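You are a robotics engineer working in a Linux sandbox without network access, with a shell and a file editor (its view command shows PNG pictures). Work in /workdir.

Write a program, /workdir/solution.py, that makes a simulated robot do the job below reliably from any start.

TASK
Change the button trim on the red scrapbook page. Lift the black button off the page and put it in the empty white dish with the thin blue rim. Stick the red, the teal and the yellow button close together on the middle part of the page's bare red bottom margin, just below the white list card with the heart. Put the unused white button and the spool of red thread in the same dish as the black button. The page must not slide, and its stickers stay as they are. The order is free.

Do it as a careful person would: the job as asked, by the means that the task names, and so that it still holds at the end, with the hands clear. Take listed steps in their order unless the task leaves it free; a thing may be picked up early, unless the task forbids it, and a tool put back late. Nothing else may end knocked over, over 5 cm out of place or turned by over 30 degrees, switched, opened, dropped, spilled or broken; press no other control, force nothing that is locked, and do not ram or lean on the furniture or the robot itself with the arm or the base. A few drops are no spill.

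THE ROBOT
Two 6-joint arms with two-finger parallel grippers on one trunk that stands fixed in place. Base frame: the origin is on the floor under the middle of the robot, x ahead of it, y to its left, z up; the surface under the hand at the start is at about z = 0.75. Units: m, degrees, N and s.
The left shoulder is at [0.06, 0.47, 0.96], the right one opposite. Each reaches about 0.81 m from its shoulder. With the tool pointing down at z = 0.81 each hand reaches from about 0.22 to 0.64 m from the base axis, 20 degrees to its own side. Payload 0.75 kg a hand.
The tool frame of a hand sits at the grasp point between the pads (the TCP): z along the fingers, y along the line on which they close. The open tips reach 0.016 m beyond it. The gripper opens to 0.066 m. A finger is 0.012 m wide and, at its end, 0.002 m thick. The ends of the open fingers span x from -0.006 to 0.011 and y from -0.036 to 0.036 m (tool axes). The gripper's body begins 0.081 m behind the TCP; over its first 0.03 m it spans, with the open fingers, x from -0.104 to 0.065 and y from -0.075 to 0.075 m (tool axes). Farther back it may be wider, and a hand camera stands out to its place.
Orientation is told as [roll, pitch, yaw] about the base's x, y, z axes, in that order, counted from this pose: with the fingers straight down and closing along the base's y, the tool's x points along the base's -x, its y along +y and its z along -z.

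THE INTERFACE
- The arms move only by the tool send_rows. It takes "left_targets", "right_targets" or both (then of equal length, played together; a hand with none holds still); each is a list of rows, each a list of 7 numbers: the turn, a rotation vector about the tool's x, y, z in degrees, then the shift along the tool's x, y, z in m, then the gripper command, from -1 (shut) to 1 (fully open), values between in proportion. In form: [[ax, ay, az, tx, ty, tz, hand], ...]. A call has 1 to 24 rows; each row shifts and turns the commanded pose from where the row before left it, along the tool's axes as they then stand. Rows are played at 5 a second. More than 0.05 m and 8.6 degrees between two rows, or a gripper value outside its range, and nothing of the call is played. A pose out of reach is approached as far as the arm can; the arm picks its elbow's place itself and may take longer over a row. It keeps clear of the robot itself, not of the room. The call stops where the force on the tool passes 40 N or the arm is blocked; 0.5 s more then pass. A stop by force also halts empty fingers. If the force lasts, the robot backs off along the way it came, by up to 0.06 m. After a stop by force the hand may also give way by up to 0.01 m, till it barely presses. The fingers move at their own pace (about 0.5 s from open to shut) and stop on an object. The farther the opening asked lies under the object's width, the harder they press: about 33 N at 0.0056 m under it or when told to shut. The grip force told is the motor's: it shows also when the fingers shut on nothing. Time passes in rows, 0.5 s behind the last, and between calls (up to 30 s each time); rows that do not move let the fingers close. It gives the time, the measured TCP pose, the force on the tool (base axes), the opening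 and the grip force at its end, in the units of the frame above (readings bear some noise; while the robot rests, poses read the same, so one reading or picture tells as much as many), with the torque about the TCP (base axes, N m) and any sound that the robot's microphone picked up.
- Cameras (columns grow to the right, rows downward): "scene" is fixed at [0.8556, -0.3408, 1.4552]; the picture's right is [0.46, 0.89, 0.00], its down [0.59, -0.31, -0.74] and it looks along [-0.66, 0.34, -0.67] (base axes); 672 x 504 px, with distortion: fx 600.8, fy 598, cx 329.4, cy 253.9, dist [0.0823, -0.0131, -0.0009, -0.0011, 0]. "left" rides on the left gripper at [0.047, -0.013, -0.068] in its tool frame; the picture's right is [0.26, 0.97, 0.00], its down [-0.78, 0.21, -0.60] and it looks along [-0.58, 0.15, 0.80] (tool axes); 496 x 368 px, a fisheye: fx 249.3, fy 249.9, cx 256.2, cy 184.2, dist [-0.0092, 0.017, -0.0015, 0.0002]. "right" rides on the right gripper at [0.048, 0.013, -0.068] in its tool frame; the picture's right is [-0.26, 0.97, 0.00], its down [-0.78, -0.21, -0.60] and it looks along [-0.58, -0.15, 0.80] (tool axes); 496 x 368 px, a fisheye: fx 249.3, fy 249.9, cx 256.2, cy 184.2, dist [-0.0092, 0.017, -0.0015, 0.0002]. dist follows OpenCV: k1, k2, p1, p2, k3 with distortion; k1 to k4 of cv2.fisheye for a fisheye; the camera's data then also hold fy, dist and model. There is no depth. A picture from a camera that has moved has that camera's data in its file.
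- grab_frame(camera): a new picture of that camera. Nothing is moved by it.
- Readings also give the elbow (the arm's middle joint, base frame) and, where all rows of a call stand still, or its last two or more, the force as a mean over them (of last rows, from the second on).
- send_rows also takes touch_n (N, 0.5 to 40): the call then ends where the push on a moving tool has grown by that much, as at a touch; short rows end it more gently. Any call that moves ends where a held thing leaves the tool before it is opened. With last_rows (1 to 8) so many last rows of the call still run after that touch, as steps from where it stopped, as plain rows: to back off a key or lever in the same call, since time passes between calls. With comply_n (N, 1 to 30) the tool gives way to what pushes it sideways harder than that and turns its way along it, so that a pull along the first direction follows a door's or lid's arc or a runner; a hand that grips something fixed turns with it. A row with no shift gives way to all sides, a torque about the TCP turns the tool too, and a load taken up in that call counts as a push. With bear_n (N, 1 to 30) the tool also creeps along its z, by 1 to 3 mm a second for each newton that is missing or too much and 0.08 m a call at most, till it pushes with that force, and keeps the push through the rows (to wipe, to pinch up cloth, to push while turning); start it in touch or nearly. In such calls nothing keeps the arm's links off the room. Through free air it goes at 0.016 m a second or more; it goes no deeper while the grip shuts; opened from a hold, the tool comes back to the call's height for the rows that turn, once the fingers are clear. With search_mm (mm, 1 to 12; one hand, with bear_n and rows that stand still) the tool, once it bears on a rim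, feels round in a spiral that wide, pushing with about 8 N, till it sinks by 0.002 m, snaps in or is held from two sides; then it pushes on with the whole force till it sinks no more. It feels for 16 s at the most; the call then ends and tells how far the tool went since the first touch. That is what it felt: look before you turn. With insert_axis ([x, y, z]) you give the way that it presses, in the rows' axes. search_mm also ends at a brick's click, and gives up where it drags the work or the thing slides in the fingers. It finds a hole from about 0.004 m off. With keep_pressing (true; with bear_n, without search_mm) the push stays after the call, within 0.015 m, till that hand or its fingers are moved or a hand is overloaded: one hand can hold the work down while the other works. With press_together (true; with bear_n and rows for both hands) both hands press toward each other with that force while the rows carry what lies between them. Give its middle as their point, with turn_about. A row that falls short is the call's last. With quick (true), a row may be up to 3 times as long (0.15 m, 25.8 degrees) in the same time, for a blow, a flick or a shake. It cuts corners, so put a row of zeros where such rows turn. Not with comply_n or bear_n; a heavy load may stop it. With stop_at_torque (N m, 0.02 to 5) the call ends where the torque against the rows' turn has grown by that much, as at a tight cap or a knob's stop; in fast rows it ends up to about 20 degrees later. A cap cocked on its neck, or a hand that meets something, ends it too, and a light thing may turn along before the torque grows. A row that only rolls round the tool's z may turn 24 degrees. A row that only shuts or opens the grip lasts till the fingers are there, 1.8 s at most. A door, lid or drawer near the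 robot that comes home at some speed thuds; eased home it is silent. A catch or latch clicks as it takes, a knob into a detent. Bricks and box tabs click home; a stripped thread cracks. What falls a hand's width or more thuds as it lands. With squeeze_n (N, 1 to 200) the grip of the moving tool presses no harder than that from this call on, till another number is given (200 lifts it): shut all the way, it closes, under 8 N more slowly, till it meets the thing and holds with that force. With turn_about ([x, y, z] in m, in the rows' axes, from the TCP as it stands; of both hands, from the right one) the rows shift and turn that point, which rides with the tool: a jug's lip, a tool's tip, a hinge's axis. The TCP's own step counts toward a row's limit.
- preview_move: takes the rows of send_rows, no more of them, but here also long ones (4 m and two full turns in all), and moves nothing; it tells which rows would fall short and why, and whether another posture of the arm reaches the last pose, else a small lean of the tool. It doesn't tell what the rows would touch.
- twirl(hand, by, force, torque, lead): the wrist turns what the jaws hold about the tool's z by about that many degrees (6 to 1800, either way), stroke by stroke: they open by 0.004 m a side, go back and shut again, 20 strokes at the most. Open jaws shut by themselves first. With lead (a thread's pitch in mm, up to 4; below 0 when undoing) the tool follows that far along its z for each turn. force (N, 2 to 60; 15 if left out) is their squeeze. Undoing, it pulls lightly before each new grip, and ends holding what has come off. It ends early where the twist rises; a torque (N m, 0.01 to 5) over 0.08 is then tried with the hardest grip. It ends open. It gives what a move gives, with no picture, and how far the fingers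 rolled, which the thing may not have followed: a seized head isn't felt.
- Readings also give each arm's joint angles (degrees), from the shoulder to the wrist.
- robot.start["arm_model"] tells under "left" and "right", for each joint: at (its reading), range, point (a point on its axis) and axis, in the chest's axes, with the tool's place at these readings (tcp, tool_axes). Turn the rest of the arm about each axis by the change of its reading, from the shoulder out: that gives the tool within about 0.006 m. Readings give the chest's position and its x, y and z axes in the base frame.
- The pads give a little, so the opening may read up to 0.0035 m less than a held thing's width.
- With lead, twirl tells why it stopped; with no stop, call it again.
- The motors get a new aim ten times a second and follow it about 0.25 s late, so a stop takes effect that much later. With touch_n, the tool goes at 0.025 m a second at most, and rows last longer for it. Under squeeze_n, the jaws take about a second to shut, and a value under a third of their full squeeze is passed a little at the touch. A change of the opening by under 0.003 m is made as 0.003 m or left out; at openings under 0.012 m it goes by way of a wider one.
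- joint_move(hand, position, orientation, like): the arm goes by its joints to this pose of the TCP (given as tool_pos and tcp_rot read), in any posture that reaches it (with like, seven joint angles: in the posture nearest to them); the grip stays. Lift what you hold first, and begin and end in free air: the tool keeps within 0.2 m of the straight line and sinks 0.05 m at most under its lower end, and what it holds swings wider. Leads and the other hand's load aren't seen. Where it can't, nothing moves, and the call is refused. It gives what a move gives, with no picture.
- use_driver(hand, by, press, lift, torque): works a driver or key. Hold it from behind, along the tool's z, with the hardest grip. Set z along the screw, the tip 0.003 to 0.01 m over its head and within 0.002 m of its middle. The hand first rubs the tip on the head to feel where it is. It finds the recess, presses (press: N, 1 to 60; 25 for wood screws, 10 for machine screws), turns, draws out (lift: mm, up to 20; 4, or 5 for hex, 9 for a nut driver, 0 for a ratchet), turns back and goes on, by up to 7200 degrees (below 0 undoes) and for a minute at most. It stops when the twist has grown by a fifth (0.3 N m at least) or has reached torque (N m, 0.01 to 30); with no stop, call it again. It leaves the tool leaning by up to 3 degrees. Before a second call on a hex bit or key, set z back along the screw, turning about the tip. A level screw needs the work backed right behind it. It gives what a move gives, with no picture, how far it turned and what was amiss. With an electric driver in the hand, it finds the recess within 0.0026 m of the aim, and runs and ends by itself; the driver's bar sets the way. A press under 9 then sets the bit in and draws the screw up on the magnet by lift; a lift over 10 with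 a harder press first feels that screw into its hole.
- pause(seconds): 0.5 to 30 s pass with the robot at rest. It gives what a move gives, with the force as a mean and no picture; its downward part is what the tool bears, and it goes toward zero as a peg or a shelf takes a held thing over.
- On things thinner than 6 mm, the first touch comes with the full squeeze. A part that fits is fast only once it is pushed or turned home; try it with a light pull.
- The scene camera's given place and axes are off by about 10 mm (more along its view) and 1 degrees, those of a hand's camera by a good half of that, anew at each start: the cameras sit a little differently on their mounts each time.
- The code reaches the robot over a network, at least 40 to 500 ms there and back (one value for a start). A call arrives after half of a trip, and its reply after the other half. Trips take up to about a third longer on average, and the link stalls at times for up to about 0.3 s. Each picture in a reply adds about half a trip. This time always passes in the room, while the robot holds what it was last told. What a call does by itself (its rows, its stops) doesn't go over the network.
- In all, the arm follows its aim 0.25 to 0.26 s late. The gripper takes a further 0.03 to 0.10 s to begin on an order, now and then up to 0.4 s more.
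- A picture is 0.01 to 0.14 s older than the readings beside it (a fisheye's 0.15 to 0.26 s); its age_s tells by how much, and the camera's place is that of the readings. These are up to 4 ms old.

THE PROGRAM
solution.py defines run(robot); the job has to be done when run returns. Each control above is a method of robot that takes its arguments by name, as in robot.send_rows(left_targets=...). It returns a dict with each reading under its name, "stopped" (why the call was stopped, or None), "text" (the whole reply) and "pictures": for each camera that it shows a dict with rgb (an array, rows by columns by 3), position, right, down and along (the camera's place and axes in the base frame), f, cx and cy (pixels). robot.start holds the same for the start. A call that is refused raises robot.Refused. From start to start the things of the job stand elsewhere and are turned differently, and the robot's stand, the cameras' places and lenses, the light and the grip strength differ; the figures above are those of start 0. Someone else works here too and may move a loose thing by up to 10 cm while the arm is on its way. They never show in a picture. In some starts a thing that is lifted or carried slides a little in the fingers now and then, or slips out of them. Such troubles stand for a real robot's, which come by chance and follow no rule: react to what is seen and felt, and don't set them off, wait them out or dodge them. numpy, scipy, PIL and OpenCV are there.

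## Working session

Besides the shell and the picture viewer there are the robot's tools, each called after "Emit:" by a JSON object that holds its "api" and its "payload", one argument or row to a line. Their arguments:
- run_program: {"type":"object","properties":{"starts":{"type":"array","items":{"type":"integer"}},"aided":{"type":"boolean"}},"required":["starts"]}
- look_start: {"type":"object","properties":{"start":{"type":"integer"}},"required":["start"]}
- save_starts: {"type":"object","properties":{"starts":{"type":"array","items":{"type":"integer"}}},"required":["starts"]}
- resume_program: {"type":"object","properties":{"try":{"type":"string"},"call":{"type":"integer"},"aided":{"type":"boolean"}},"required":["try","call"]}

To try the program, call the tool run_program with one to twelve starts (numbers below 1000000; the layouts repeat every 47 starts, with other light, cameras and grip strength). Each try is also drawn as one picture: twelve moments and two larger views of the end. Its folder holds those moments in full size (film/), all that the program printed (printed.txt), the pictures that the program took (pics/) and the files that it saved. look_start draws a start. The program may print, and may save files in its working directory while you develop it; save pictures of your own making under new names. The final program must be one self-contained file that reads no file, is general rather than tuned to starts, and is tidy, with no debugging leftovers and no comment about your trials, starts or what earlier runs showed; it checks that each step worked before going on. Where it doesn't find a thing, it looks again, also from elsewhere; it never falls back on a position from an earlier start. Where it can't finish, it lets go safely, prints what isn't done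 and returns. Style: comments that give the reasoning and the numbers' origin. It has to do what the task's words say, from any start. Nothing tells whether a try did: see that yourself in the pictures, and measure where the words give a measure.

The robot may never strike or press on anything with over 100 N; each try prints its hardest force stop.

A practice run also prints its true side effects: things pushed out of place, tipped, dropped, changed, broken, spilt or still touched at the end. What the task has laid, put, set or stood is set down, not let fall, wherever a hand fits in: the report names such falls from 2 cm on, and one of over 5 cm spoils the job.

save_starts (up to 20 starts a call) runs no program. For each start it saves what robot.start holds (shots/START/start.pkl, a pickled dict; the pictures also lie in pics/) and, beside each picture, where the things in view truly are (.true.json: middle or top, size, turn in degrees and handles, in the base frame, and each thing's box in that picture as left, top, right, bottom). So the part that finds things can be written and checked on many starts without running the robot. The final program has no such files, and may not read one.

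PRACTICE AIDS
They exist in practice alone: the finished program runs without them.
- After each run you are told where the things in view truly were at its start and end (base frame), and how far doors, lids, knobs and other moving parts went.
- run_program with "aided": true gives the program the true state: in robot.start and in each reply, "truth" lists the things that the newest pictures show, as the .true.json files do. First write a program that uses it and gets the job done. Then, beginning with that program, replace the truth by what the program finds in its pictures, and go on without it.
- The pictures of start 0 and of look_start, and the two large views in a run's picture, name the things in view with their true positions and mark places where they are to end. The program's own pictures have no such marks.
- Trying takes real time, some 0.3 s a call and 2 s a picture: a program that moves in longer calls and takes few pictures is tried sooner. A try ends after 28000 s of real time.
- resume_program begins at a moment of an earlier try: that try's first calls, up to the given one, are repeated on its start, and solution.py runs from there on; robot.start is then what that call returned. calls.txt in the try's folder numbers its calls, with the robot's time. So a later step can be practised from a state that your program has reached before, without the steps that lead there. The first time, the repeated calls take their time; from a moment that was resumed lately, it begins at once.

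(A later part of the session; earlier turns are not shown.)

Emit:
{"api": "run_program", "payload": {
  "starts": [3,8,9,19,29,0,4,5]
}}

```text
start 3: the program ran to its end; ended at 491 s after 278 calls; force stops 0; side effects: none; picture: runs/014_start3/film.png
truly, at the start (base frame, m): self-adhesive button middle [0.621, 0.075, 0.754], turned -70.0 degrees; bead dish middle [0.378, 0.162, 0.762], turned -70.0 degrees; self-adhesive button middle [0.266, 0.163, 0.753], turned 87.0 degrees; page bottom margin top [0.568, 0.054, 0.75], turned -95.0 degrees; self-adhesive button middle [0.478, 0.27, 0.753], turned -72.0 degrees; self-adhesive button middle [0.429, 0.041, 0.753], turned 171.0 degrees; self-adhesive button middle [0.402, -0.162, 0.753], turned -72.0 degrees; thread spool middle [0.321, -0.178, 0.771], turned -132.0 degrees; film strip paper middle [0.593, 0.339, 0.75], its own corners [[0.566, 0.348, 0.75], [0.577, 0.316, 0.75], [0.62, 0.331, 0.75], [0.61, 0.363, 0.75]], 100% lying open; black paper offcut middle [0.566, 0.386, 0.75], its own corners [[0.525, 0.392, 0.75], [0.558, 0.351, 0.75], [0.604, 0.375, 0.75], [0.576, 0.427, 0.75]], 100% lying open; paper camera middle [0.593, 0.362, 0.752], its own corners [[0.575, 0.384, 0.752], [0.564, 0.358, 0.752], [0.611, 0.339, 0.752], [0.622, 0.365, 0.753]], 100% lying open; short piece of twine middle [0.641, 0.087, 0.753]; paper pennant middle [0.596, 0.367, 0.752], its own corners [[0.583, 0.367, 0.752], [0.583, 0.365, 0.752], [0.614, 0.355, 0.753], [0.604, 0.381, 0.752]], 100% lying open; small paper flag middle [0.574, 0.393, 0.752], its own corners [[0.57, 0.39, 0.752], [0.57, 0.389, 0.752], [0.578, 0.386, 0.752], [0.577, 0.407, 0.752]], 100% lying open; paper word strip middle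 [0.56, 0.414, 0.751], its own corners [[0.558, 0.428, 0.751], [0.557, 0.4, 0.751], [0.562, 0.399, 0.751], [0.563, 0.428, 0.751]], 100% lying open; paper label middle [0.569, 0.408, 0.752], its own corners [[0.569, 0.422, 0.752], [0.564, 0.395, 0.752], [0.569, 0.393, 0.752], [0.574, 0.421, 0.752]], 100% lying open
truly, at the end (base frame, m): self-adhesive button middle [0.399, 0.173, 0.76], turned 168.0 degrees; bead dish middle [0.38, 0.161, 0.762], turned -70.0 degrees; self-adhesive button middle [0.571, 0.084, 0.753], turned 128.0 degrees; page bottom margin top [0.568, 0.052, 0.75], turned -95.0 degrees; self-adhesive button middle [0.567, 0.024, 0.753], turned -47.0 degrees; self-adhesive button middle [0.57, 0.052, 0.753], turned -158.0 degrees; self-adhesive button middle [0.394, 0.147, 0.761], turned -68.0 degrees; thread spool middle [0.371, 0.166, 0.779], turned -153.0 degrees; paper word strip middle [0.56, 0.414, 0.751], its own corners [[0.558, 0.428, 0.751], [0.557, 0.4, 0.751], [0.562, 0.399, 0.751], [0.563, 0.428, 0.751]], 100% lying open; paper label middle [0.569, 0.408, 0.752], its own corners [[0.569, 0.422, 0.752], [0.564, 0.395, 0.752], [0.569, 0.393, 0.752], [0.574, 0.421, 0.752]], 100% lying open; black paper offcut middle [0.566, 0.386, 0.75], its own corners [[0.525, 0.392, 0.75], [0.558, 0.351, 0.75], [0.604, 0.375, 0.75], [0.576, 0.427, 0.75]], 100% lying open; small paper flag middle [0.574, 0.393, 0.752], its own corners [[0.57, 0.39, 0.752], [0.57, 0.389, 0.752], [0.578, 0.386, 0.752], [0.577, 0.407, 0.752]], 100% lying open; starry paper card middle [0.588, 0.426, 0.751], its own corners [[0.567, 0.461, 0.751], [0.563, 0.386, 0.751], [0.61, 0.391, 0.752], [0.612, 0.466, 0.752]], 100% lying open; white tape roll middle [0.595, 0.418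, 0.757], turned -90.0 degrees; seat ticket middle [0.592, 0.411, 0.752], its own corners [[0.58, 0.433, 0.752], [0.586, 0.386, 0.752], [0.602, 0.389, 0.752], [0.601, 0.436, 0.752]], 100% lying open; paper ticket middle [0.595, 0.419, 0.752], its own corners [[0.576, 0.427, 0.752], [0.596, 0.397, 0.752], [0.614, 0.41, 0.753], [0.594, 0.44, 0.752]], 100% lying open
The job is done.

start 8: the program ran to its end; ended at 439 s after 267 calls; force stops 0; side effects: none; picture: runs/014_start8/film.png
truly, at the start (base frame, m): self-adhesive button middle [0.571, 0.125, 0.754], turned -70.0 degrees; bead dish middle [0.312, 0.081, 0.762], turned 4.0 degrees; self-adhesive button middle [0.223, 0.31, 0.753], turned -81.0 degrees; page bottom margin top [0.518, 0.104, 0.75], turned -95.0 degrees; self-adhesive button middle [0.286, 0.253, 0.753], turned -9.0 degrees; self-adhesive button middle [0.43, -0.142, 0.753], turned 58.0 degrees; self-adhesive button middle [0.381, -0.233, 0.753], turned 88.0 degrees; thread spool middle [0.298, -0.144, 0.771], turned -63.0 degrees; film strip paper middle [0.543, 0.39, 0.75], its own corners [[0.516, 0.398, 0.75], [0.527, 0.366, 0.75], [0.57, 0.381, 0.75], [0.56, 0.413, 0.75]], 100% lying open; paper camera middle [0.543, 0.412, 0.752], its own corners [[0.525, 0.434, 0.752], [0.514, 0.408, 0.752], [0.561, 0.389, 0.752], [0.572, 0.415, 0.753]], 100% lying open; black paper offcut middle [0.516, 0.436, 0.75], its own corners [[0.475, 0.442, 0.75], [0.508, 0.401, 0.75], [0.554, 0.425, 0.75], [0.526, 0.477, 0.75]], 100% lying open; short piece of twine middle [0.591, 0.137, 0.753]; paper pennant middle [0.546, 0.417, 0.752], its own corners [[0.533, 0.417, 0.752], [0.533, 0.415, 0.752], [0.564, 0.405, 0.753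], [0.554, 0.431, 0.752]], 100% lying open; paper label middle [0.519, 0.458, 0.752], its own corners [[0.519, 0.472, 0.752], [0.514, 0.445, 0.752], [0.519, 0.443, 0.752], [0.524, 0.471, 0.752]], 100% lying open; paper word strip middle [0.51, 0.464, 0.751], its own corners [[0.508, 0.478, 0.751], [0.507, 0.45, 0.751], [0.512, 0.449, 0.751], [0.513, 0.478, 0.751]], 100% lying open; paper film frame middle [0.582, 0.406, 0.753], its own corners [[0.567, 0.411, 0.752], [0.571, 0.394, 0.752], [0.596, 0.401, 0.753], [0.592, 0.419, 0.753]], 100% lying open
truly, at the end (base frame, m): self-adhesive button middle [0.331, 0.094, 0.76], turned 162.0 degrees; bead dish middle [0.312, 0.081, 0.762], turned 4.0 degrees; self-adhesive button middle [0.523, 0.135, 0.753], turned -43.0 degrees; page bottom margin top [0.518, 0.103, 0.75], turned -95.0 degrees; self-adhesive button middle [0.517, 0.076, 0.753], turned 19.0 degrees; self-adhesive button middle [0.52, 0.106, 0.753], turned 66.0 degrees; self-adhesive button middle [0.326, 0.068, 0.761], turned 123.0 degrees; thread spool middle [0.3, 0.095, 0.779], turned -66.0 degrees; paper word strip middle [0.51, 0.464, 0.751], its own corners [[0.508, 0.478, 0.751], [0.507, 0.45, 0.751], [0.512, 0.449, 0.751], [0.513, 0.478, 0.751]], 100% lying open; black paper offcut middle [0.516, 0.436, 0.75], its own corners [[0.475, 0.442, 0.75], [0.508, 0.401, 0.75], [0.554, 0.425, 0.75], [0.526, 0.477, 0.75]], 100% lying open; paper label middle [0.519, 0.458, 0.752], its own corners [[0.519, 0.472, 0.752], [0.514, 0.445, 0.752], [0.519, 0.443, 0.752], [0.524, 0.471, 0.752]], 100% lying open; paper camera middle [0.543, 0.412, 0.752], its own corners [[0.525, 0.434, 0.752], [0.514, 0.408, 0.752], [0.561, 0.389, 0.752], [0.572, 0.415, 0.753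]], 100% lying open; white tape roll middle [0.545, 0.468, 0.757], turned -90.0 degrees; starry paper card middle [0.538, 0.476, 0.751], its own corners [[0.517, 0.511, 0.751], [0.513, 0.436, 0.751], [0.56, 0.441, 0.752], [0.562, 0.516, 0.752]], 100% lying open; seat ticket middle [0.542, 0.461, 0.752], its own corners [[0.53, 0.483, 0.752], [0.536, 0.436, 0.752], [0.552, 0.439, 0.752], [0.551, 0.486, 0.752]], 100% lying open; paper clock face middle [0.545, 0.416, 0.751], its own corners [[0.531, 0.429, 0.751], [0.531, 0.401, 0.751], [0.56, 0.402, 0.752], [0.56, 0.431, 0.752]], 100% lying open
The job is done.

start 9: the program ran to its end; ended at 426 s after 243 calls; force stops 0; side effects: none; picture: runs/014_start9/film.png
truly, at the start (base frame, m): self-adhesive button middle [0.571, 0.125, 0.754], turned -70.0 degrees; bead dish middle [0.287, 0.122, 0.762], turned 94.0 degrees; self-adhesive button middle [0.309, 0.236, 0.753], turned -10.0 degrees; page bottom margin top [0.518, 0.105, 0.75], turned -95.0 degrees; self-adhesive button middle [0.357, 0.318, 0.753], turned -23.0 degrees; self-adhesive button middle [0.391, -0.15, 0.753], turned 11.0 degrees; self-adhesive button middle [0.398, -0.234, 0.753], turned 77.0 degrees; thread spool middle [0.258, -0.006, 0.771], turned -72.0 degrees; film strip paper middle [0.543, 0.39, 0.75], its own corners [[0.516, 0.398, 0.75], [0.527, 0.366, 0.75], [0.57, 0.381, 0.75], [0.56, 0.414, 0.75]], 100% lying open; black paper offcut middle [0.516, 0.436, 0.75], its own corners [[0.475, 0.443, 0.75], [0.508, 0.401, 0.75], [0.554, 0.425, 0.75], [0.526, 0.477, 0.75]], 100% lying open; paper camera middle [0.543, 0.412, 0.752], its own corners [[0.525, 0.434, 0.752], [0.514, 0.408, 0.752], [0.561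, 0.39, 0.752], [0.572, 0.415, 0.753]], 100% lying open; small paper flag middle [0.524, 0.443, 0.752], its own corners [[0.52, 0.441, 0.752], [0.52, 0.439, 0.752], [0.528, 0.436, 0.752], [0.527, 0.457, 0.752]], 100% lying open; paper pennant middle [0.546, 0.417, 0.752], its own corners [[0.533, 0.417, 0.752], [0.533, 0.415, 0.752], [0.563, 0.405, 0.753], [0.554, 0.431, 0.752]], 100% lying open; paper label middle [0.519, 0.458, 0.752], its own corners [[0.519, 0.472, 0.752], [0.514, 0.445, 0.752], [0.519, 0.443, 0.752], [0.524, 0.471, 0.752]], 100% lying open; paper word strip middle [0.51, 0.464, 0.751], its own corners [[0.508, 0.478, 0.751], [0.507, 0.45, 0.751], [0.512, 0.449, 0.751], [0.513, 0.478, 0.751]], 100% lying open; white tape roll middle [0.544, 0.468, 0.757], turned -90.0 degrees
truly, at the end (base frame, m): self-adhesive button middle [0.305, 0.137, 0.76], turned 162.0 degrees; bead dish middle [0.287, 0.122, 0.762], turned 94.0 degrees; self-adhesive button middle [0.523, 0.132, 0.753], turned 14.0 degrees; page bottom margin top [0.52, 0.1, 0.75], turned -95.0 degrees; self-adhesive button middle [0.519, 0.073, 0.753], turned -16.0 degrees; self-adhesive button middle [0.522, 0.101, 0.753], turned 24.0 degrees; self-adhesive button middle [0.302, 0.11, 0.761], turned 87.0 degrees; thread spool middle [0.278, 0.135, 0.779], turned -88.0 degrees; paper word strip middle [0.51, 0.464, 0.751], its own corners [[0.508, 0.478, 0.751], [0.507, 0.45, 0.751], [0.512, 0.449, 0.751], [0.513, 0.478, 0.751]], 100% lying open; black paper offcut middle [0.516, 0.436, 0.75], its own corners [[0.475, 0.443, 0.75], [0.508, 0.401, 0.75], [0.554, 0.425, 0.75], [0.526, 0.477, 0.75]], 100% lying open; paper label middle [0.519, 0.458, 0.752], its own corners [[0.519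, 0.472, 0.752], [0.514, 0.445, 0.752], [0.519, 0.443, 0.752], [0.524, 0.471, 0.752]], 100% lying open; small paper flag middle [0.524, 0.443, 0.752], its own corners [[0.52, 0.441, 0.752], [0.52, 0.439, 0.752], [0.528, 0.436, 0.752], [0.527, 0.457, 0.752]], 100% lying open; paper camera middle [0.543, 0.412, 0.752], its own corners [[0.525, 0.434, 0.752], [0.514, 0.408, 0.752], [0.561, 0.39, 0.752], [0.572, 0.415, 0.753]], 100% lying open; white tape roll middle [0.544, 0.468, 0.757], turned -90.0 degrees; starry paper card middle [0.538, 0.476, 0.751], its own corners [[0.517, 0.511, 0.751], [0.512, 0.436, 0.751], [0.56, 0.441, 0.752], [0.562, 0.516, 0.752]], 100% lying open; seat ticket middle [0.542, 0.461, 0.752], its own corners [[0.53, 0.483, 0.752], [0.535, 0.436, 0.752], [0.552, 0.439, 0.752], [0.551, 0.486, 0.752]], 100% lying open
The job is done.

start 19: the program ran to its end; ended at 644 s after 346 calls; force stops 0; side effects: none; picture: runs/014_start19/film.png
truly, at the start (base frame, m): self-adhesive button middle [0.634, -0.173, 0.754], turned -115.0 degrees; bead dish middle [0.57, -0.02, 0.762], turned 128.0 degrees; self-adhesive button middle [0.433, 0.139, 0.753], turned -32.0 degrees; page bottom margin top [0.581, -0.151, 0.75], turned -140.0 degrees; self-adhesive button middle [0.627, 0.063, 0.753], turned -35.0 degrees; self-adhesive button middle [0.396, -0.103, 0.753], turned -135.0 degrees; self-adhesive button middle [0.434, -0.168, 0.753], turned 47.0 degrees; thread spool middle [0.274, -0.017, 0.771], turned -98.0 degrees; ticket booth sticker middle [0.567, -0.328, 0.756], turned -135.0 degrees; long piece of twine middle [0.6, -0.289, 0.755]; scrapbook page middle [0.655, -0.259, 0.752], turned -140.0 degrees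; heart sticker middle [0.638, -0.214, 0.752], turned -135.0 degrees; short piece of twine middle [0.656, -0.18, 0.753]
truly, at the end (base frame, m): self-adhesive button middle [0.583, -0.013, 0.76], turned -62.0 degrees; bead dish middle [0.57, -0.02, 0.762], turned 127.0 degrees; self-adhesive button middle [0.609, -0.13, 0.753], turned -71.0 degrees; page bottom margin top [0.581, -0.151, 0.75], turned -140.0 degrees; self-adhesive button middle [0.562, -0.169, 0.753], turned -107.0 degrees; self-adhesive button middle [0.586, -0.153, 0.753], turned -163.0 degrees; self-adhesive button middle [0.584, -0.034, 0.764], turned -7.0 degrees; thread spool middle [0.556, -0.018, 0.779], turned -173.0 degrees; card middle [0.446, -0.559, 0.75], turned -131.0 degrees; card middle [0.357, -0.64, 0.75], turned -140.0 degrees; card strip middle [0.152, -0.597, 0.75], turned -138.0 degrees; card strip middle [0.255, -0.7, 0.75], turned -133.0 degrees; ticket booth sticker middle [0.567, -0.328, 0.756], turned -135.0 degrees; punch lever middle [0.145, -0.739, 0.808], turned to -14.0 degrees (shut -14.0, open 0.0); punch ram middle [0.142, -0.735, 0.788], slid to 0.0122 (shut -0.001, open 0.014); long piece of twine middle [0.6, -0.289, 0.755]
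truly, parts that move: press crank turns from 0 (shut) to 360 (open) degrees: 0 at the start, 0 to 0 on the way, 0 at the end; punch lever turns from -14 (shut) to 0 (open) degrees: -14 at the start, -14 to -14 on the way, -14 at the end; punch ram slides from -1 (shut) to 14 (open) mm: 12.2 at the start, 12.2 to 12.2 on the way, 12.2 at the end
the right hand does not get to the black button's place
the black button is not held: the fingers are 0 mm apart
the teal button is not held: the fingers are 0 mm apart
The job is done.

start 29: the program ran to its end; ended at 940 s after 376 calls; force stops 0; side effects: none; picture: runs/014_start29/film.png
truly, at the start (base frame, m): self-adhesive button middle [0.521, 0.075, 0.754], turned -70.0 degrees; bead dish middle [0.233, 0.068, 0.762], turned 174.0 degrees; self-adhesive button middle [0.266, 0.214, 0.753], turned -48.0 degrees; page bottom margin top [0.468, 0.055, 0.75], turned -95.0 degrees; self-adhesive button middle [0.344, 0.241, 0.753], turned 86.0 degrees; self-adhesive button middle [0.372, -0.084, 0.753], turned -162.0 degrees; self-adhesive button middle [0.352, -0.196, 0.753], turned 160.0 degrees; thread spool middle [0.199, -0.044, 0.771], turned 58.0 degrees; card strip middle [0.48, -0.565, 0.75], turned -93.0 degrees; film strip paper middle [0.493, 0.34, 0.75], its own corners [[0.466, 0.348, 0.75], [0.477, 0.316, 0.75], [0.52, 0.331, 0.75], [0.51, 0.364, 0.75]], 100% lying open; paper camera middle [0.493, 0.362, 0.752], its own corners [[0.475, 0.384, 0.752], [0.464, 0.358, 0.752], [0.511, 0.34, 0.752], [0.522, 0.365, 0.753]], 100% lying open; punch lever middle [0.575, -0.67, 0.808], turned to -14.0 degrees (shut -14.0, open 0.0); black paper offcut middle [0.466, 0.386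, 0.75], its own corners [[0.425, 0.393, 0.75], [0.458, 0.351, 0.75], [0.504, 0.375, 0.75], [0.476, 0.427, 0.75]], 100% lying open; paper pennant middle [0.496, 0.367, 0.752], its own corners [[0.483, 0.367, 0.752], [0.483, 0.365, 0.752], [0.513, 0.355, 0.753], [0.504, 0.381, 0.752]], 100% lying open; paper label middle [0.469, 0.408, 0.752], its own corners [[0.469, 0.422, 0.752], [0.464, 0.395, 0.752], [0.469, 0.393, 0.752], [0.474, 0.421, 0.752]], 100% lying open; paper word strip middle [0.46, 0.414, 0.751], its own corners [[0.458, 0.428, 0.751], [0.457, 0.4, 0.751], [0.462, 0.399, 0.751], [0.463, 0.428, 0.751]], 100% lying open
truly, at the end (base frame, m): self-adhesive button middle [0.252, 0.081, 0.76], turned 166.0 degrees; bead dish middle [0.233, 0.068, 0.762], turned 174.0 degrees; self-adhesive button middle [0.471, 0.085, 0.753], turned -43.0 degrees; page bottom margin top [0.466, 0.056, 0.75], turned -95.0 degrees; self-adhesive button middle [0.465, 0.026, 0.753], turned 94.0 degrees; self-adhesive button middle [0.467, 0.055, 0.753], turned 136.0 degrees; self-adhesive button middle [0.352, -0.196, 0.753], turned 160.0 degrees; thread spool middle [0.223, 0.068, 0.779], turned 3.0 degrees; paper word strip middle [0.46, 0.414, 0.751], its own corners [[0.458, 0.428, 0.751], [0.457, 0.4, 0.751], [0.462, 0.399, 0.751], [0.463, 0.428, 0.751]], 100% lying open; paper label middle [0.469, 0.408, 0.752], its own corners [[0.469, 0.422, 0.752], [0.464, 0.395, 0.752], [0.469, 0.393, 0.752], [0.474, 0.421, 0.752]], 100% lying open; black paper offcut middle [0.466, 0.386, 0.75], its own corners [[0.425, 0.393, 0.75], [0.458, 0.351, 0.75], [0.504, 0.375, 0.75], [0.476, 0.427, 0.75]], 100% lying open; white tape roll middle [0.494, 0.418, 0.757], turned -90.0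 degrees; starry paper card middle [0.488, 0.426, 0.751], its own corners [[0.467, 0.461, 0.751], [0.462, 0.386, 0.751], [0.51, 0.391, 0.752], [0.512, 0.466, 0.752]], 100% lying open; seat ticket middle [0.492, 0.411, 0.752], its own corners [[0.48, 0.433, 0.752], [0.485, 0.386, 0.752], [0.502, 0.389, 0.752], [0.501, 0.436, 0.752]], 100% lying open; paper ticket middle [0.495, 0.419, 0.752], its own corners [[0.476, 0.427, 0.752], [0.495, 0.397, 0.752], [0.514, 0.41, 0.753], [0.494, 0.44, 0.752]], 100% lying open; paper camera middle [0.493, 0.362, 0.752], its own corners [[0.475, 0.384, 0.752], [0.464, 0.358, 0.752], [0.511, 0.34, 0.752], [0.522, 0.365, 0.753]], 100% lying open
truly, parts that move: punch lever turns from -14 (shut) to 0 (open) degrees: -14 at the start, -14 to -14 on the way, -14 at the end
the white button is not where it was
the white button is not where it was
the white button is not where it was
the white button is not where it was
the yellow button is not where it was
the spool is not where it was
the white button is not where it was
the white button is not where it was
the white button is not held: the fingers are 0 mm apart
the white button is not where it was
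the white button is not held: the fingers are 0 mm apart
the white button is not where it was
the white button is not held: the fingers are 0 mm apart
the white button is not held: the fingers are 0 mm apart
Not done: white button.

start 0: the program ran to its end; ended at 448 s after 257 calls; force stops 0; side effects: none; picture: runs/014_start0/film.png
truly, at the start (base frame, m): self-adhesive button middle [0.571, 0.025, 0.754], turned -70.0 degrees; bead dish middle [0.249, -0.06, 0.762], turned 92.0 degrees; self-adhesive button middle [0.227, 0.207, 0.753], turned -95.0 degrees; page bottom margin top [0.518, 0.004, 0.75], turned -95.0 degrees; self-adhesive button middle [0.415, 0.185, 0.753], turned 90.0 degrees; self-adhesive button middle [0.361, -0.026, 0.753], turned -58.0 degrees; self-adhesive button middle [0.349, -0.204, 0.753], turned -113.0 degrees; thread spool middle [0.342, -0.28, 0.771], turned 44.0 degrees; film strip paper middle [0.543, 0.29, 0.75], its own corners [[0.516, 0.298, 0.75], [0.527, 0.266, 0.75], [0.57, 0.281, 0.75], [0.56, 0.313, 0.75]], 100% lying open; black paper offcut middle [0.516, 0.336, 0.75], its own corners [[0.475, 0.342, 0.75], [0.508, 0.301, 0.75], [0.554, 0.325, 0.75], [0.526, 0.377, 0.75]], 100% lying open; paper camera middle [0.543, 0.312, 0.752], its own corners [[0.525, 0.334, 0.752], [0.514, 0.308, 0.752], [0.561, 0.289, 0.752], [0.572, 0.315, 0.753]], 100% lying open; paper pennant middle [0.546, 0.317, 0.752], its own corners [[0.533, 0.317, 0.752], [0.533, 0.315, 0.752], [0.564, 0.305, 0.753], [0.554, 0.331, 0.752]], 100% lying open; paper word strip middle [0.51, 0.364, 0.751], its own corners [[0.508, 0.378, 0.751], [0.507, 0.35, 0.751], [0.512, 0.349, 0.751], [0.513, 0.378, 0.751]], 100%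 lying open; paper label middle [0.519, 0.358, 0.752], its own corners [[0.519, 0.372, 0.752], [0.514, 0.345, 0.752], [0.519, 0.343, 0.752], [0.524, 0.371, 0.752]], 100% lying open; short piece of twine middle [0.591, 0.037, 0.753]; paper film frame middle [0.582, 0.306, 0.753], its own corners [[0.567, 0.311, 0.752], [0.571, 0.294, 0.752], [0.596, 0.301, 0.753], [0.592, 0.319, 0.753]], 100% lying open
truly, at the end (base frame, m): self-adhesive button middle [0.266, -0.044, 0.76], turned 172.0 degrees; bead dish middle [0.249, -0.06, 0.762], turned 92.0 degrees; self-adhesive button middle [0.523, 0.036, 0.753], turned -61.0 degrees; page bottom margin top [0.517, 0.005, 0.75], turned -95.0 degrees; self-adhesive button middle [0.516, -0.022, 0.753], turned 120.0 degrees; self-adhesive button middle [0.515, 0.006, 0.753], turned -25.0 degrees; self-adhesive button middle [0.266, -0.07, 0.761], turned -82.0 degrees; thread spool middle [0.235, -0.047, 0.781], turned 73.0 degrees; paper word strip middle [0.51, 0.364, 0.751], its own corners [[0.508, 0.378, 0.751], [0.507, 0.35, 0.751], [0.512, 0.349, 0.751], [0.513, 0.378, 0.751]], 100% lying open; paper label middle [0.519, 0.358, 0.752], its own corners [[0.519, 0.372, 0.752], [0.514, 0.345, 0.752], [0.519, 0.343, 0.752], [0.524, 0.371, 0.752]], 100% lying open; black paper offcut middle [0.516, 0.336, 0.75], its own corners [[0.475, 0.342, 0.75], [0.508, 0.301, 0.75], [0.554, 0.325, 0.75], [0.526, 0.377, 0.75]], 100% lying open; starry paper card middle [0.538, 0.376, 0.751], its own corners [[0.517, 0.411, 0.751], [0.513, 0.336, 0.751], [0.56, 0.341, 0.752], [0.562, 0.416, 0.752]], 100% lying open; white tape roll middle [0.545, 0.368, 0.757], turned -90.0 degrees; seat ticket middle [0.542, 0.361, 0.752], its own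 corners [[0.53, 0.383, 0.752], [0.536, 0.336, 0.752], [0.552, 0.339, 0.752], [0.551, 0.386, 0.752]], 100% lying open; paper ticket middle [0.545, 0.369, 0.752], its own corners [[0.526, 0.377, 0.752], [0.545, 0.347, 0.752], [0.564, 0.36, 0.753], [0.544, 0.39, 0.752]], 100% lying open; paper camera middle [0.543, 0.312, 0.752], its own corners [[0.525, 0.334, 0.752], [0.514, 0.308, 0.752], [0.561, 0.289, 0.752], [0.572, 0.315, 0.753]], 100% lying open
The job is done.

start 4: the program ran to its end; ended at 470 s after 275 calls; force stops 0; side effects: none; picture: runs/014_start4/film.png
truly, at the start (base frame, m): self-adhesive button middle [0.571, 0.025, 0.754], turned -70.0 degrees; bead dish middle [0.335, -0.002, 0.762], turned 27.0 degrees; self-adhesive button middle [0.318, 0.192, 0.753], turned 101.0 degrees; page bottom margin top [0.518, 0.004, 0.75], turned -95.0 degrees; self-adhesive button middle [0.43, 0.202, 0.753], turned 39.0 degrees; self-adhesive button middle [0.41, -0.113, 0.753], turned -58.0 degrees; self-adhesive button middle [0.401, -0.22, 0.753], turned 113.0 degrees; thread spool middle [0.344, -0.284, 0.771], turned -115.0 degrees; ticket booth sticker middle [0.633, -0.131, 0.756], turned -90.0 degrees
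truly, at the end (base frame, m): self-adhesive button middle [0.355, 0.011, 0.76], turned 170.0 degrees; bead dish middle [0.335, -0.002, 0.762], turned 27.0 degrees; self-adhesive button middle [0.518, 0.034, 0.753], turned 121.0 degrees; page bottom margin top [0.516, 0.004, 0.75], turned -95.0 degrees; self-adhesive button middle [0.514, -0.026, 0.753], turned 166.0 degrees; self-adhesive button middle [0.516, 0.004, 0.753], turned -93.0 degrees; self-adhesive button middle [0.351, -0.014, 0.762], turned 154.0 degrees; thread spool middle [0.317, 0.009, 0.779], turned -90.0 degrees; paper word strip middle [0.51, 0.364, 0.751], its own corners [[0.508, 0.378, 0.751], [0.507, 0.35, 0.751], [0.512, 0.349, 0.751], [0.513, 0.378, 0.751]], 100% lying open; paper label middle [0.519, 0.358, 0.752], its own corners [[0.519, 0.372, 0.752], [0.514, 0.345, 0.752], [0.519, 0.343, 0.752], [0.524, 0.371, 0.752]], 100% lying open; black paper offcut middle [0.516, 0.336, 0.75], its own corners [[0.475, 0.342, 0.75], [0.508, 0.301, 0.75], [0.554, 0.325, 0.75], [0.526, 0.377, 0.75]], 100% lying open; small paper flag middle [0.524, 0.343, 0.752], its own corners [[0.52, 0.34, 0.752], [0.52, 0.339, 0.752], [0.528, 0.336, 0.752], [0.527, 0.357, 0.752]], 100% lying open; starry paper card middle [0.538, 0.376, 0.751], its own corners [[0.517, 0.411, 0.751], [0.513, 0.336, 0.751], [0.56, 0.341, 0.752], [0.562, 0.416, 0.752]], 100% lying open; white tape roll middle [0.545, 0.368, 0.757], turned -90.0 degrees; paper camera middle [0.543, 0.312, 0.752], its own corners [[0.525, 0.334, 0.752], [0.514, 0.308, 0.752], [0.561, 0.289, 0.752], [0.572, 0.315, 0.753]], 100% lying open; sheet of clear wrapping film middle [0.567, 0.355, 0.751], its own corners [[0.518, 0.433, 0.75], [0.499, 0.294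, 0.75], [0.616, 0.275, 0.752], [0.634, 0.42, 0.753]], 100% lying open
the teal button is not held: the fingers are 0 mm apart
The job is done.

start 5: the program ran to its end; ended at 450 s after 239 calls; force stops 0; side effects: none; picture: runs/014_start5/film.png
truly, at the start (base frame, m): self-adhesive button middle [0.671, 0.125, 0.754], turned -70.0 degrees; bead dish middle [0.339, 0.046, 0.762], turned -159.0 degrees; self-adhesive button middle [0.316, 0.16, 0.753], turned -19.0 degrees; page bottom margin top [0.618, 0.104, 0.75], turned -95.0 degrees; self-adhesive button middle [0.462, 0.212, 0.753], turned -137.0 degrees; self-adhesive button middle [0.519, -0.038, 0.753], turned 81.0 degrees; self-adhesive button middle [0.452, -0.149, 0.753], turned -144.0 degrees; thread spool middle [0.351, -0.097, 0.771], turned -151.0 degrees; film strip paper middle [0.643, 0.389, 0.75], its own corners [[0.616, 0.398, 0.75], [0.627, 0.366, 0.75], [0.67, 0.381, 0.75], [0.66, 0.413, 0.75]], 100% lying open; black paper offcut middle [0.616, 0.436, 0.75], its own corners [[0.575, 0.442, 0.75], [0.608, 0.401, 0.75], [0.654, 0.425, 0.75], [0.626, 0.477, 0.75]], 100% lying open; paper camera middle [0.643, 0.412, 0.752], its own corners [[0.625, 0.434, 0.752], [0.614, 0.408, 0.752], [0.661, 0.389, 0.752], [0.672, 0.415, 0.753]], 100% lying open; paper word strip middle [0.61, 0.464, 0.751], its own corners [[0.608, 0.478, 0.751], [0.607, 0.45, 0.751], [0.612, 0.449, 0.751], [0.613, 0.478, 0.751]], 100% lying open; paper pennant middle [0.646, 0.417, 0.752], its own corners [[0.633, 0.417, 0.752], [0.633, 0.415, 0.752], [0.664, 0.405, 0.753], [0.654, 0.431, 0.752]], 100% lying open; paper label middle [0.619, 0.458, 0.752], its own corners [[0.619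, 0.472, 0.752], [0.614, 0.445, 0.752], [0.619, 0.443, 0.752], [0.624, 0.471, 0.752]], 100% lying open; short piece of twine middle [0.691, 0.137, 0.753]; seat ticket middle [0.642, 0.461, 0.752], its own corners [[0.63, 0.483, 0.752], [0.636, 0.436, 0.752], [0.652, 0.439, 0.752], [0.651, 0.486, 0.752]], 100% lying open
truly, at the end (base frame, m): self-adhesive button middle [0.358, 0.059, 0.76], turned 172.0 degrees; bead dish middle [0.339, 0.046, 0.762], turned -159.0 degrees; self-adhesive button middle [0.623, 0.138, 0.753], turned 16.0 degrees; page bottom margin top [0.618, 0.104, 0.75], turned -95.0 degrees; self-adhesive button middle [0.619, 0.077, 0.753], turned -106.0 degrees; self-adhesive button middle [0.618, 0.107, 0.753], turned 97.0 degrees; self-adhesive button middle [0.354, 0.033, 0.761], turned -100.0 degrees; thread spool middle [0.322, 0.056, 0.779], turned -127.0 degrees; paper word strip middle [0.61, 0.464, 0.751], its own corners [[0.608, 0.478, 0.751], [0.607, 0.45, 0.751], [0.612, 0.449, 0.751], [0.613, 0.478, 0.751]], 100% lying open; black paper offcut middle [0.616, 0.436, 0.75], its own corners [[0.575, 0.442, 0.75], [0.608, 0.401, 0.75], [0.654, 0.425, 0.75], [0.626, 0.477, 0.75]], 100% lying open; paper label middle [0.619, 0.458, 0.752], its own corners [[0.619, 0.472, 0.752], [0.614, 0.445, 0.752], [0.619, 0.443, 0.752], [0.624, 0.471, 0.752]], 100% lying open; starry paper card middle [0.638, 0.476, 0.751], its own corners [[0.617, 0.511, 0.751], [0.613, 0.436, 0.751], [0.66, 0.441, 0.752], [0.662, 0.516, 0.752]], 100% lying open; paper camera middle [0.643, 0.412, 0.752], its own corners [[0.625, 0.434, 0.752], [0.614, 0.408, 0.752], [0.661, 0.389, 0.752], [0.672, 0.415, 0.753]], 100% lying open; white tape roll middle [0.645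, 0.468, 0.757], turned -90.0 degrees; seat ticket middle [0.642, 0.461, 0.752], its own corners [[0.63, 0.483, 0.752], [0.636, 0.436, 0.752], [0.652, 0.439, 0.752], [0.651, 0.486, 0.752]], 100% lying open; paper clock face middle [0.645, 0.416, 0.751], its own corners [[0.631, 0.429, 0.751], [0.631, 0.401, 0.751], [0.66, 0.402, 0.752], [0.66, 0.431, 0.752]], 100% lying open
the red button is not where it was
the spool is not where it was
The job is done.
```

```bash
cd /workdir; cut -c1-190 runs/014_start29/out.txt | sed -n 1,110p
```

```text
  27    62 ERR [[-1.616, -0.698, -1.182, 2.873, -2.217, 2.016, -0.615, -0.849, -2.704, 0.528, 0.033, -0.271], [-0.489, 0.093, 0.224, -0.668, -0.296, 0.497, 1.955, -0.124, 3.299, 0.06, -0.014
  27    62   page 0.90 [603.4  24.8] 264.4
  27    62   locate dish [239.  67.] 0.95 n13
  27    62   locate spool [204. -46.] 0.80 n13
  27    62   locate black button [528.5  70.5] 0.60 n13
  27    62   locate white button [565. 397.] 0.62 n13
  27    62   locate red button [275.5 211.5] 0.65 n13
  27    62   locate teal button [352.5 238.5] 0.76 n13
  27    62   locate yellow button [376. -88.] 0.81 n13
  27    62 PLAN black button left tilt 32 relay None
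  32   112   locate black button [527.  71.] 0.95 n1
  32   112   centre black button d[0.3 0.3] 0.80
  34   114   centre black button d[ 0.3 -0.3] 0.80
  35   116   aim miss 0.7 h 14.2 q [-45.  30.  62.  30.  38. 116.]
  37   121   sink -0.7 tip [528.6  71.7 754.1]
  38   121   centre black button d[-0.1  0.3] 0.78
  39   123   grip 0.0 -> 21.7 tip [529.5  71.6 754.3]
  40   125 TOOK black button hold [-3.1 -0.   1.3]
  44   140   locate dish [238.  68.] 0.80 n1
  44   140   locate spool [  64. -186.] 0.00 n1
  44   140   locate dish [239.  67.] 0.83 n1
  46   143   locate dish [240.  66.] 0.71 n1
  46   143   locate spool [324.  44.] 0.94 n1
  46   143   centre black button d[0.3 0.3] 0.66
  47   145   aim miss 0.3 h 10.3 q [-47.  48.  96. -48.  49. -66.]
  51   152   sink 0.5 tip [258.7  79.3 770.6]
  52   153   grip 29.3 -> 29.7 tip [258.9  78.8 770.9]
  54   156   locate dish [239.  65.] 0.85 n1
  54   156   locate spool [344.  28.] 0.76 n1
  54   156   locate black button [256.5  80. ] 0.91 n1
  54   156   centre black button d[ 1.5 -0.7] 0.82
  54   156 PUT black button at [258.   79.3] uv [ -20.6 -349.1] dish [19.  14.3]
  54   156 PLAN white button left tilt 32 relay None
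  56   163   locate white button [568. 400.] 0.40 n1
  56   163   centre white button dNone 0.28
  56   163 PRINT the white button is not where it was
  59   169   locate white button [566. 400.] 0.50 n1
  59   169   centre white button dNone 0.34
  59   169 PLAN white button left tilt 32 relay None
  61   175   locate white button [491. 331.] 0.37 n1
  61   175   centre white button dNone 0.32
  61   175 PRINT the white button is not where it was
  64   182   locate white button [567. 399.] 0.53 n1
  64   182   centre white button dNone 0.34
  64   182 PLAN white button left tilt 32 relay None
  68   198   locate white button [566. 400.] 0.45 n1
  68   198   centre white button dNone 0.34
  68   198 PRINT the white button is not where it was
  73   217   locate white button [566. 400.] 0.50 n1
  73   217   centre white button dNone 0.32
  73   217 PLAN white button left tilt 32 relay None
  75   224   locate white button [493. 331.] 0.35 n1
  75   224   centre white button dNone 0.33
  75   224 PRINT the white button is not where it was
  78   233   locate white button [567. 399.] 0.48 n1
  78   233   centre white button dNone 0.33
  79   233   locate white button [519.  23.] 0.56 n2
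  79   233 PLAN yellow button left tilt 32 relay None
  82   242   locate dish [314. -52.] 0.03 n1
  82   242   locate spool [464. -82.] 0.05 n1
  82   242   locate yellow button [364.  -0.] 0.95 n1
  82   242   centre yellow button d[0.8 1.2] 0.91
  82   242 PRINT the yellow button is not where it was
  85   249   locate yellow button [364.8   1.2] 0.95 n1
  85   249   centre yellow button d[0.8 0.4] 0.91
  85   249 PLAN yellow button right tilt 32 relay None
  88   261   locate dish [238.  66.] 0.73 n1
  88   261   locate spool [460.  42.] 0.03 n1
  88   261   locate yellow button [365.6  -0.4] 0.95 n1
  88   261   centre yellow button d[0.  1.4] 0.91
  90   264   centre yellow button d[0.4 0.2] 0.90
  92   268   aim miss 0.4 h 5.7 q [46. 28. 61. 39. 54. 82.]
  96   274   sink -0.8 tip [365.6   0.8 751.7]
  97   274   centre yellow button d[ 0.  -0.2] 0.86
  98   276   grip 0.0 -> 26.8 tip [365.9   1.3 751.9]
  99   278 TOOK yellow button hold [-1.3 -0.   1.5]
 101   283   locate dish [337. 157.] 0.06 n1
 101   283   locate spool [458. -12.] 0.34 n1
 101   283   page 0.79 [602.6  23.9] 264.2
 103   286   locate dish [333. 155.] 0.13 n1
 103   286   locate spool [464.   4.] 0.40 n1
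 103   286   centre yellow button d[ 0.  -0.2] 0.79
 105   289   aim miss 0.1 h 11.8 q [ 50.  22.  46.  10.  34. 164.]
 109   296   sink -1.1 tip [475.6  49.3 753.6]
 110   298   grip 34.3 -> 34.8 tip [475.4  49.7 754. ]
 112   301   locate dish [337. 157.] 0.09 n1
 112   301   locate spool [462.  -0.] 0.25 n1
 112   301   locate yellow button [473.7  46.9] 0.71 n1
 112   301   centre yellow button d[1.4 1.6] 0.90
 112   301 PUT yellow button at [475.1  48.5] uv [ -11.6 -129.4] dish [237.1 -17.5]
 116   315   locate dish [283. -15.] 0.06 n1
 116   315   locate spool [454. -42.] 0.33 n1
 116   315   locate yellow button [473.1  48.5] 0.71 n1
 116   315   centre yellow button d[1.2 0.6] 0.91
 118   320   aim miss 0.5 h 9.8 q [ -36.   33.   69.  -41.   38. -111.]
 119   324   press dz 0.3 tip [473.8  47.7 756.1]
 121   328   grip 37.0 -> 37.0 tip [468.5  52.1 773. ]
 122   328   locate yellow button [474.3  47.1] 0.71 n1
 122   328   centre yellow button d[0.2 2. ] 0.91
 122   328 STUCK yellow button at [474.5  49.1] uv [ -12.1 -130. ]
 122   328 PLAN red button left tilt 35 relay None
 124   334   locate dish [239. 125.] 0.19 n1
 124   334   locate spool [ 204. -112.] 0.00 n1
 124   334   locate red button [275. 211.] 0.95 n1
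 124   334   centre red button d[0.7 1.3] 0.89
 126   336   centre red button d[ 0.1 -0.1] 0.85
 128   341   aim miss 0.7 h 19.5 q [-30.  61. 126. -76.  33. -44.]
 132   348   sink 0.4 tip [276.6 211.5 752.9]
 133   348   centre red button d[-0.1 -0.3] 0.78
 134   351   grip 0.0 -> 24.0 tip [276.8 211.2 753.2]
```

```bash
cd /workdir && cut -c1-150 runs/014_start9/out.txt | grep -v "locate\|centre" | grep -A8 "PLAN black\|page\|PUT \(yel\|red\|teal\)" | grep -v "^--" | head -80
```

```text
  27    51   page 0.90 [648.3  81.9] 265.2
  27    51 PLAN black button left tilt 32 relay None
  36   100   aim miss 0.3 h 13.5 q [-40.  29.  61.  31.  34. 118.]
  39   105   sink -1.3 tip [572.1 124.6 753.5]
  41   107   grip 0.0 -> 21.9 tip [572.3 123.8 754.1]
  42   109 TOOK black button hold [-1.8 -0.   1.9]
  49   126   aim miss 0.5 h 10.5 q [-38.  48.  95. -41.  52. -61.]
  53   134   sink -1.7 tip [305.2 136.6 768.2]
  54   135   grip 29.3 -> 29.0 tip [305.2 136.6 768.3]
  56   137 PUT black button at [306.  136.9] uv [ -26.  -345.7] dish [19.  13.9]
 108   213 PUT yellow button at [399.   -0.6] uv [ 103.2 -241.5] dish [ 110.  -123.6]
 108   213 PLAN yellow button left tilt 32 relay None
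 115   228   aim miss 0.3 h 12.7 q [ -47.   34.   71.  -39.   34. -113.]
 117   231   sink 0.4 tip [398.9  -0.5 752.9]
 119   233   grip 0.0 -> 26.9 tip [398.7  -0.6 752.8]
 120   235 TOOK yellow button hold [-1.4  0.   2.4]
 122   238   page 0.75 [647.7  78.8] 265.1
 124   240   aim miss 0.5 h 11.5 q [ -31.   32.   68.  -38.   36. -114.]
 127   244   sink 0.3 tip [520.6 103.4 755.8]
 128   246   grip 34.3 -> 33.8 tip [520.7 103.3 755.9]
 130   248 PUT yellow button at [520.4 103.1] uv [ -13.4 -128.9] dish [231.4 -19.9]
 134   253   aim miss 0.5 h 8.6 q [ -31.   32.   68.  -38.   35. -114.]
 135   257   press dz -0.0 tip [521.8 102.3 755.8]
 137   261   grip 37.0 -> 36.8 tip [520.1 102.5 785.3]
 138   261 STUCK yellow button at [520.8 102.5] uv [ -12.8 -128.5]
 138   261 PLAN red button left tilt 32 relay None
 144   270   aim miss 0.5 h 17.4 q [-26.  59. 122. -64.  31. -54.]
 148   278   sink -0.3 tip [309.6 237.4 752.2]
 150   279   grip 0.0 -> 23.8 tip [309.6 237.1 752.3]
 153   285   page 0.83 [647.4  77.7] 265.1
 156   288   aim miss 0.1 h 10.1 q [ -28.   34.   72.  -41.   36. -107.]
 160   293   sink -0.5 tip [521.4 134.3 754.5]
 161   294   grip 31.3 -> 31.8 tip [521.6 132.6 755.3]
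 163   296 PUT red button at [521.6 133.8] uv [ -45.2 -130.1] dish [232.6  10.8]
 166   301   aim miss 1.4 h 11.8 q [-26.  30.  63. -39.  50. -95.]
 167   305   press dz 0.3 tip [522.5 133.  756.1]
 169   309   grip 34.0 -> 33.9 tip [520.5 133.8 785.8]
 170   309 STUCK red button at [522.8 132.6] uv [ -44.1 -128.8]
 170   309 PLAN teal button left tilt 32 relay None
 175   317   aim miss 0.3 h 22.4 q [-10.  61. 124. -65.  30. -53.]
 180   326   sink -0.1 tip [356.6 319.3 752.4]
 182   328   grip 0.0 -> 21.6 tip [356.5 319.  752.6]
 185   333   page 0.71 [649.5  77.6] 265.1
 192   340   aim miss 0.3 h 9.8 q [ -33.   29.   62.  -37.   39. -116.]
 196   345   sink -1.3 tip [519.1  74.9 754. ]
 197   346   grip 29.3 -> 29.6 tip [519.1  74.4 754.4]
 199   348 PUT teal button at [519.2  74.6] uv [  14.1 -129.5] dish [230.2 -48.4]
 203   353   aim miss 1.1 h 11.0 q [ -33.   29.   62.  -37.   38. -117.]
 204   357   press dz 0.2 tip [522.1  73.3 756. ]
 206   361   grip 32.0 -> 32.0 tip [522.   75.1 783.6]
 207   361 STUCK teal button at [520.6  73.8] uv [  14.8 -128.1]
 207   361 PLAN spool right tilt 32 relay None
 214   377   aim miss 0.1 h 12.7 q [57. 45. 89. 49. 34. 88.]
 217   381   sink -0.6 tip [258.2  -3.  767.4]
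 219   383   grip 0.0 -> 22.7 tip [258.1  -3.2 767.4]
```

```bash
cd /workdir && for s in 19 4; do echo == $s; cut -c1-150 runs/014_start$s/out.txt | grep -v "locate" | grep -B9 -A3 "PRINT the"; done; for r in runs/013_* runs/014_*; do echo $r $(grep "press dz" $r/out.txt | awk '{print $5}') "| black" $(grep -B6 "TOOK black" $r/out.txt | grep "sink\|grip" | sed 's/.*tip//') "| page" $(grep " page " $r/out.txt | sed 's/.*\[/[/'); done
```

```text
== 19
  29    54   page 0.89 [ 655.7 -254.2] 220.6
  33    89 PLAN black button right tilt 38 relay None
  38   110   centre black button d[1.1 0.7] 0.72
  40   112   centre black button d[-0.1 -0.3] 0.71
  45   118   aim miss 1.2 h 7.6 q [  34.   24.   54.  -39.   35. -112.]
  48   122   sink -1.2 tip [ 631.5 -170.1  753.6]
  49   122   centre black button d[0.1 0.1] 0.65
  50   124   grip 0.0 -> 21.8 tip [ 631.7 -170.5  753.6]
  51   125 TOOK black button hold [-0.9  0.   1.9]
  70   167 PRINT the right hand does not get to the black button's place
  72   172    STOP stopped in row 10 (right hand): the held thing left the tool; the commanded pose is now the measured one
  72   172 PRINT the black button is not held: the fingers are 0 mm apart
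  75   179   centre black button d[-0.9 -1.3] 0.68
  75   179 PLAN white button right tilt 35 relay None
  77   184   centre white button d[0.6 0.2] 0.91
--
 233   438   sink -1.9 tip [623.2  66.6 750.6]
 234   438   centre teal button d[0.1 0.1] 0.85
 237   442   centre teal button d[ 0.3 -0.1] 0.86
 239   445   aim miss 0.2 h 16.9 q [-36.  16.  36.   6.  35. 161.]
 242   450   sink -0.5 tip [624.6  65.6 752. ]
 243   450   centre teal button d[ 0.1 -0.1] 0.85
 244   452   grip 0.0 -> 21.8 tip [624.9  66.  752.3]
 245   454 TOOK teal button hold [-0.7  0.   2.3]
 246   460    STOP stopped in row 21 (left hand): the held thing left the tool; the commanded pose is now the measured one
 246   460 PRINT the teal button is not held: the fingers are 0 mm apart
 251   478   centre teal button d[1.3 0.1] 0.85
 251   478 PLAN teal button left tilt 35 relay [0.43 0.  ]
 253   482   centre teal button d[ 1.7 -0.9] 0.87
== 4
 187   326 PLAN teal button left tilt 35 relay None
 189   330   centre teal button d[1.7 1.3] 0.82
 191   332   centre teal button d[-0.3  0.1] 0.71
 193   336   aim miss 0.7 h 18.0 q [-25.  47. 100. -56.  33. -72.]
 198   343   sink -1.2 tip [433.8 204.7 751.3]
 199   343   centre teal button d[ 0.1 -0.5] 0.73
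 200   344   grip 0.0 -> 21.8 tip [434.4 203.7 752.3]
 201   347 TOOK teal button hold [-1.4  0.   1.8]
 202   350    STOP stopped in row 8 (left hand): the held thing left the tool; the commanded pose is now the measured one
 202   350 PRINT the teal button is not held: the fingers are 0 mm apart
 205   354   centre teal button d[ 0.9 -0.1] 0.83
 205   354 PLAN teal button left tilt 35 relay None
 207   358   centre teal button d[1.1 0.5] 0.84
runs/013_start1 -1.1 -0.8 -0.5 | black [569.6 83.5 754.4] [569.1 83.6 754.1] | page [645.6 39.2] 265.8 [645. 37.8] 265.4 [645.1 38. ] 265.6 [646. 37.9] 265.5
runs/013_start13 -0.8 -0.5 -0.6 | black [566.4 71.4 754.1] [567. 71.5 754.6] | page [643.1 27.1] 264.9 [642.5 26.3] 264.7 [641.8 26.2] 264.4 [642.4 28.5] 264.9
runs/013_start2 -0.3 -0.5 -0.2 | black [624.8 170.7 755.1] [624.5 171. 754.6] | page [700.7 126.9] 264.8 [700.3 126. ] 264.6 [700.1 124.6] 264.6 [700.6 126.1] 264.6
runs/014_start0 -0.1 0.3 0.2 | black [575.1 32.4 753.5] [574.6 31.3 752.7] | page [653.5 -14.8] 265.4 [651.5 -13.1] 265.5 [652.1 -16. ] 265.1 [651.8 -13.2] 265.9
runs/014_start19 -1.4 -1.6 -1.5 | black [ 631.5 -170.1 753.6] [ 631.7 -170.5 753.6] | page [ 655.7 -254.2] 220.6 [ 659.6 -254.2] 222.6 [ 655.8 -255.1] 221.0 [ 656.2 -253.9] 221.1
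runs/014_start29 0.3 0.0 0.3 | black [528.6 71.7 754.1] [529.5 71.6 754.3] | page [603.4 24.8] 264.4 [602.6 23.9] 264.2 [602.3 24.2] 264.2 [602.4 24.7] 264.0
runs/014_start3 0.5 0.1 0.8 | black [617. 80.7 754.3] [616.7 80.2 754.3] | page [694.5 39.2] 265.9 [694. 37.4] 265.8 [693.7 36.9] 265.5 [694.2 36.8] 266.0
runs/014_start4 -0.3 -0.1 -1.2 | black [579.5 25.1 754.9] [579.4 25. 755. ] | page [654.8 -15.1] 265.5 [654.8 -16.5] 265.4 [654.7 -16.3] 265.1 [654.9 -15.2] 265.7
runs/014_start5 -0.7 -0.6 -0.3 | black [675.6 127.9 753.9] [676. 128.2 753.1] | page [752. 85.2] 265.6 [751.6 85.7] 265.8 [751.5 85.3] 265.6 [751.9 85.1] 265.8
runs/014_start8 -0.4 -0.4 -0.4 | black [568.1 128.8 754.8] [568.1 129.5 754.9] | page [643.6 85.1] 265.4 [642.9 84.4] 265.3 [642.9 83.6] 265.4 [643.6 83.8] 265.3
runs/014_start9 -0.0 0.3 0.2 | black [572.1 124.6 753.5] [572.3 123.8 754.1] | page [648.3 81.9] 265.2 [647.7 78.8] 265.1 [647.4 77.7] 265.1 [649.5 77.6] 265.1
```

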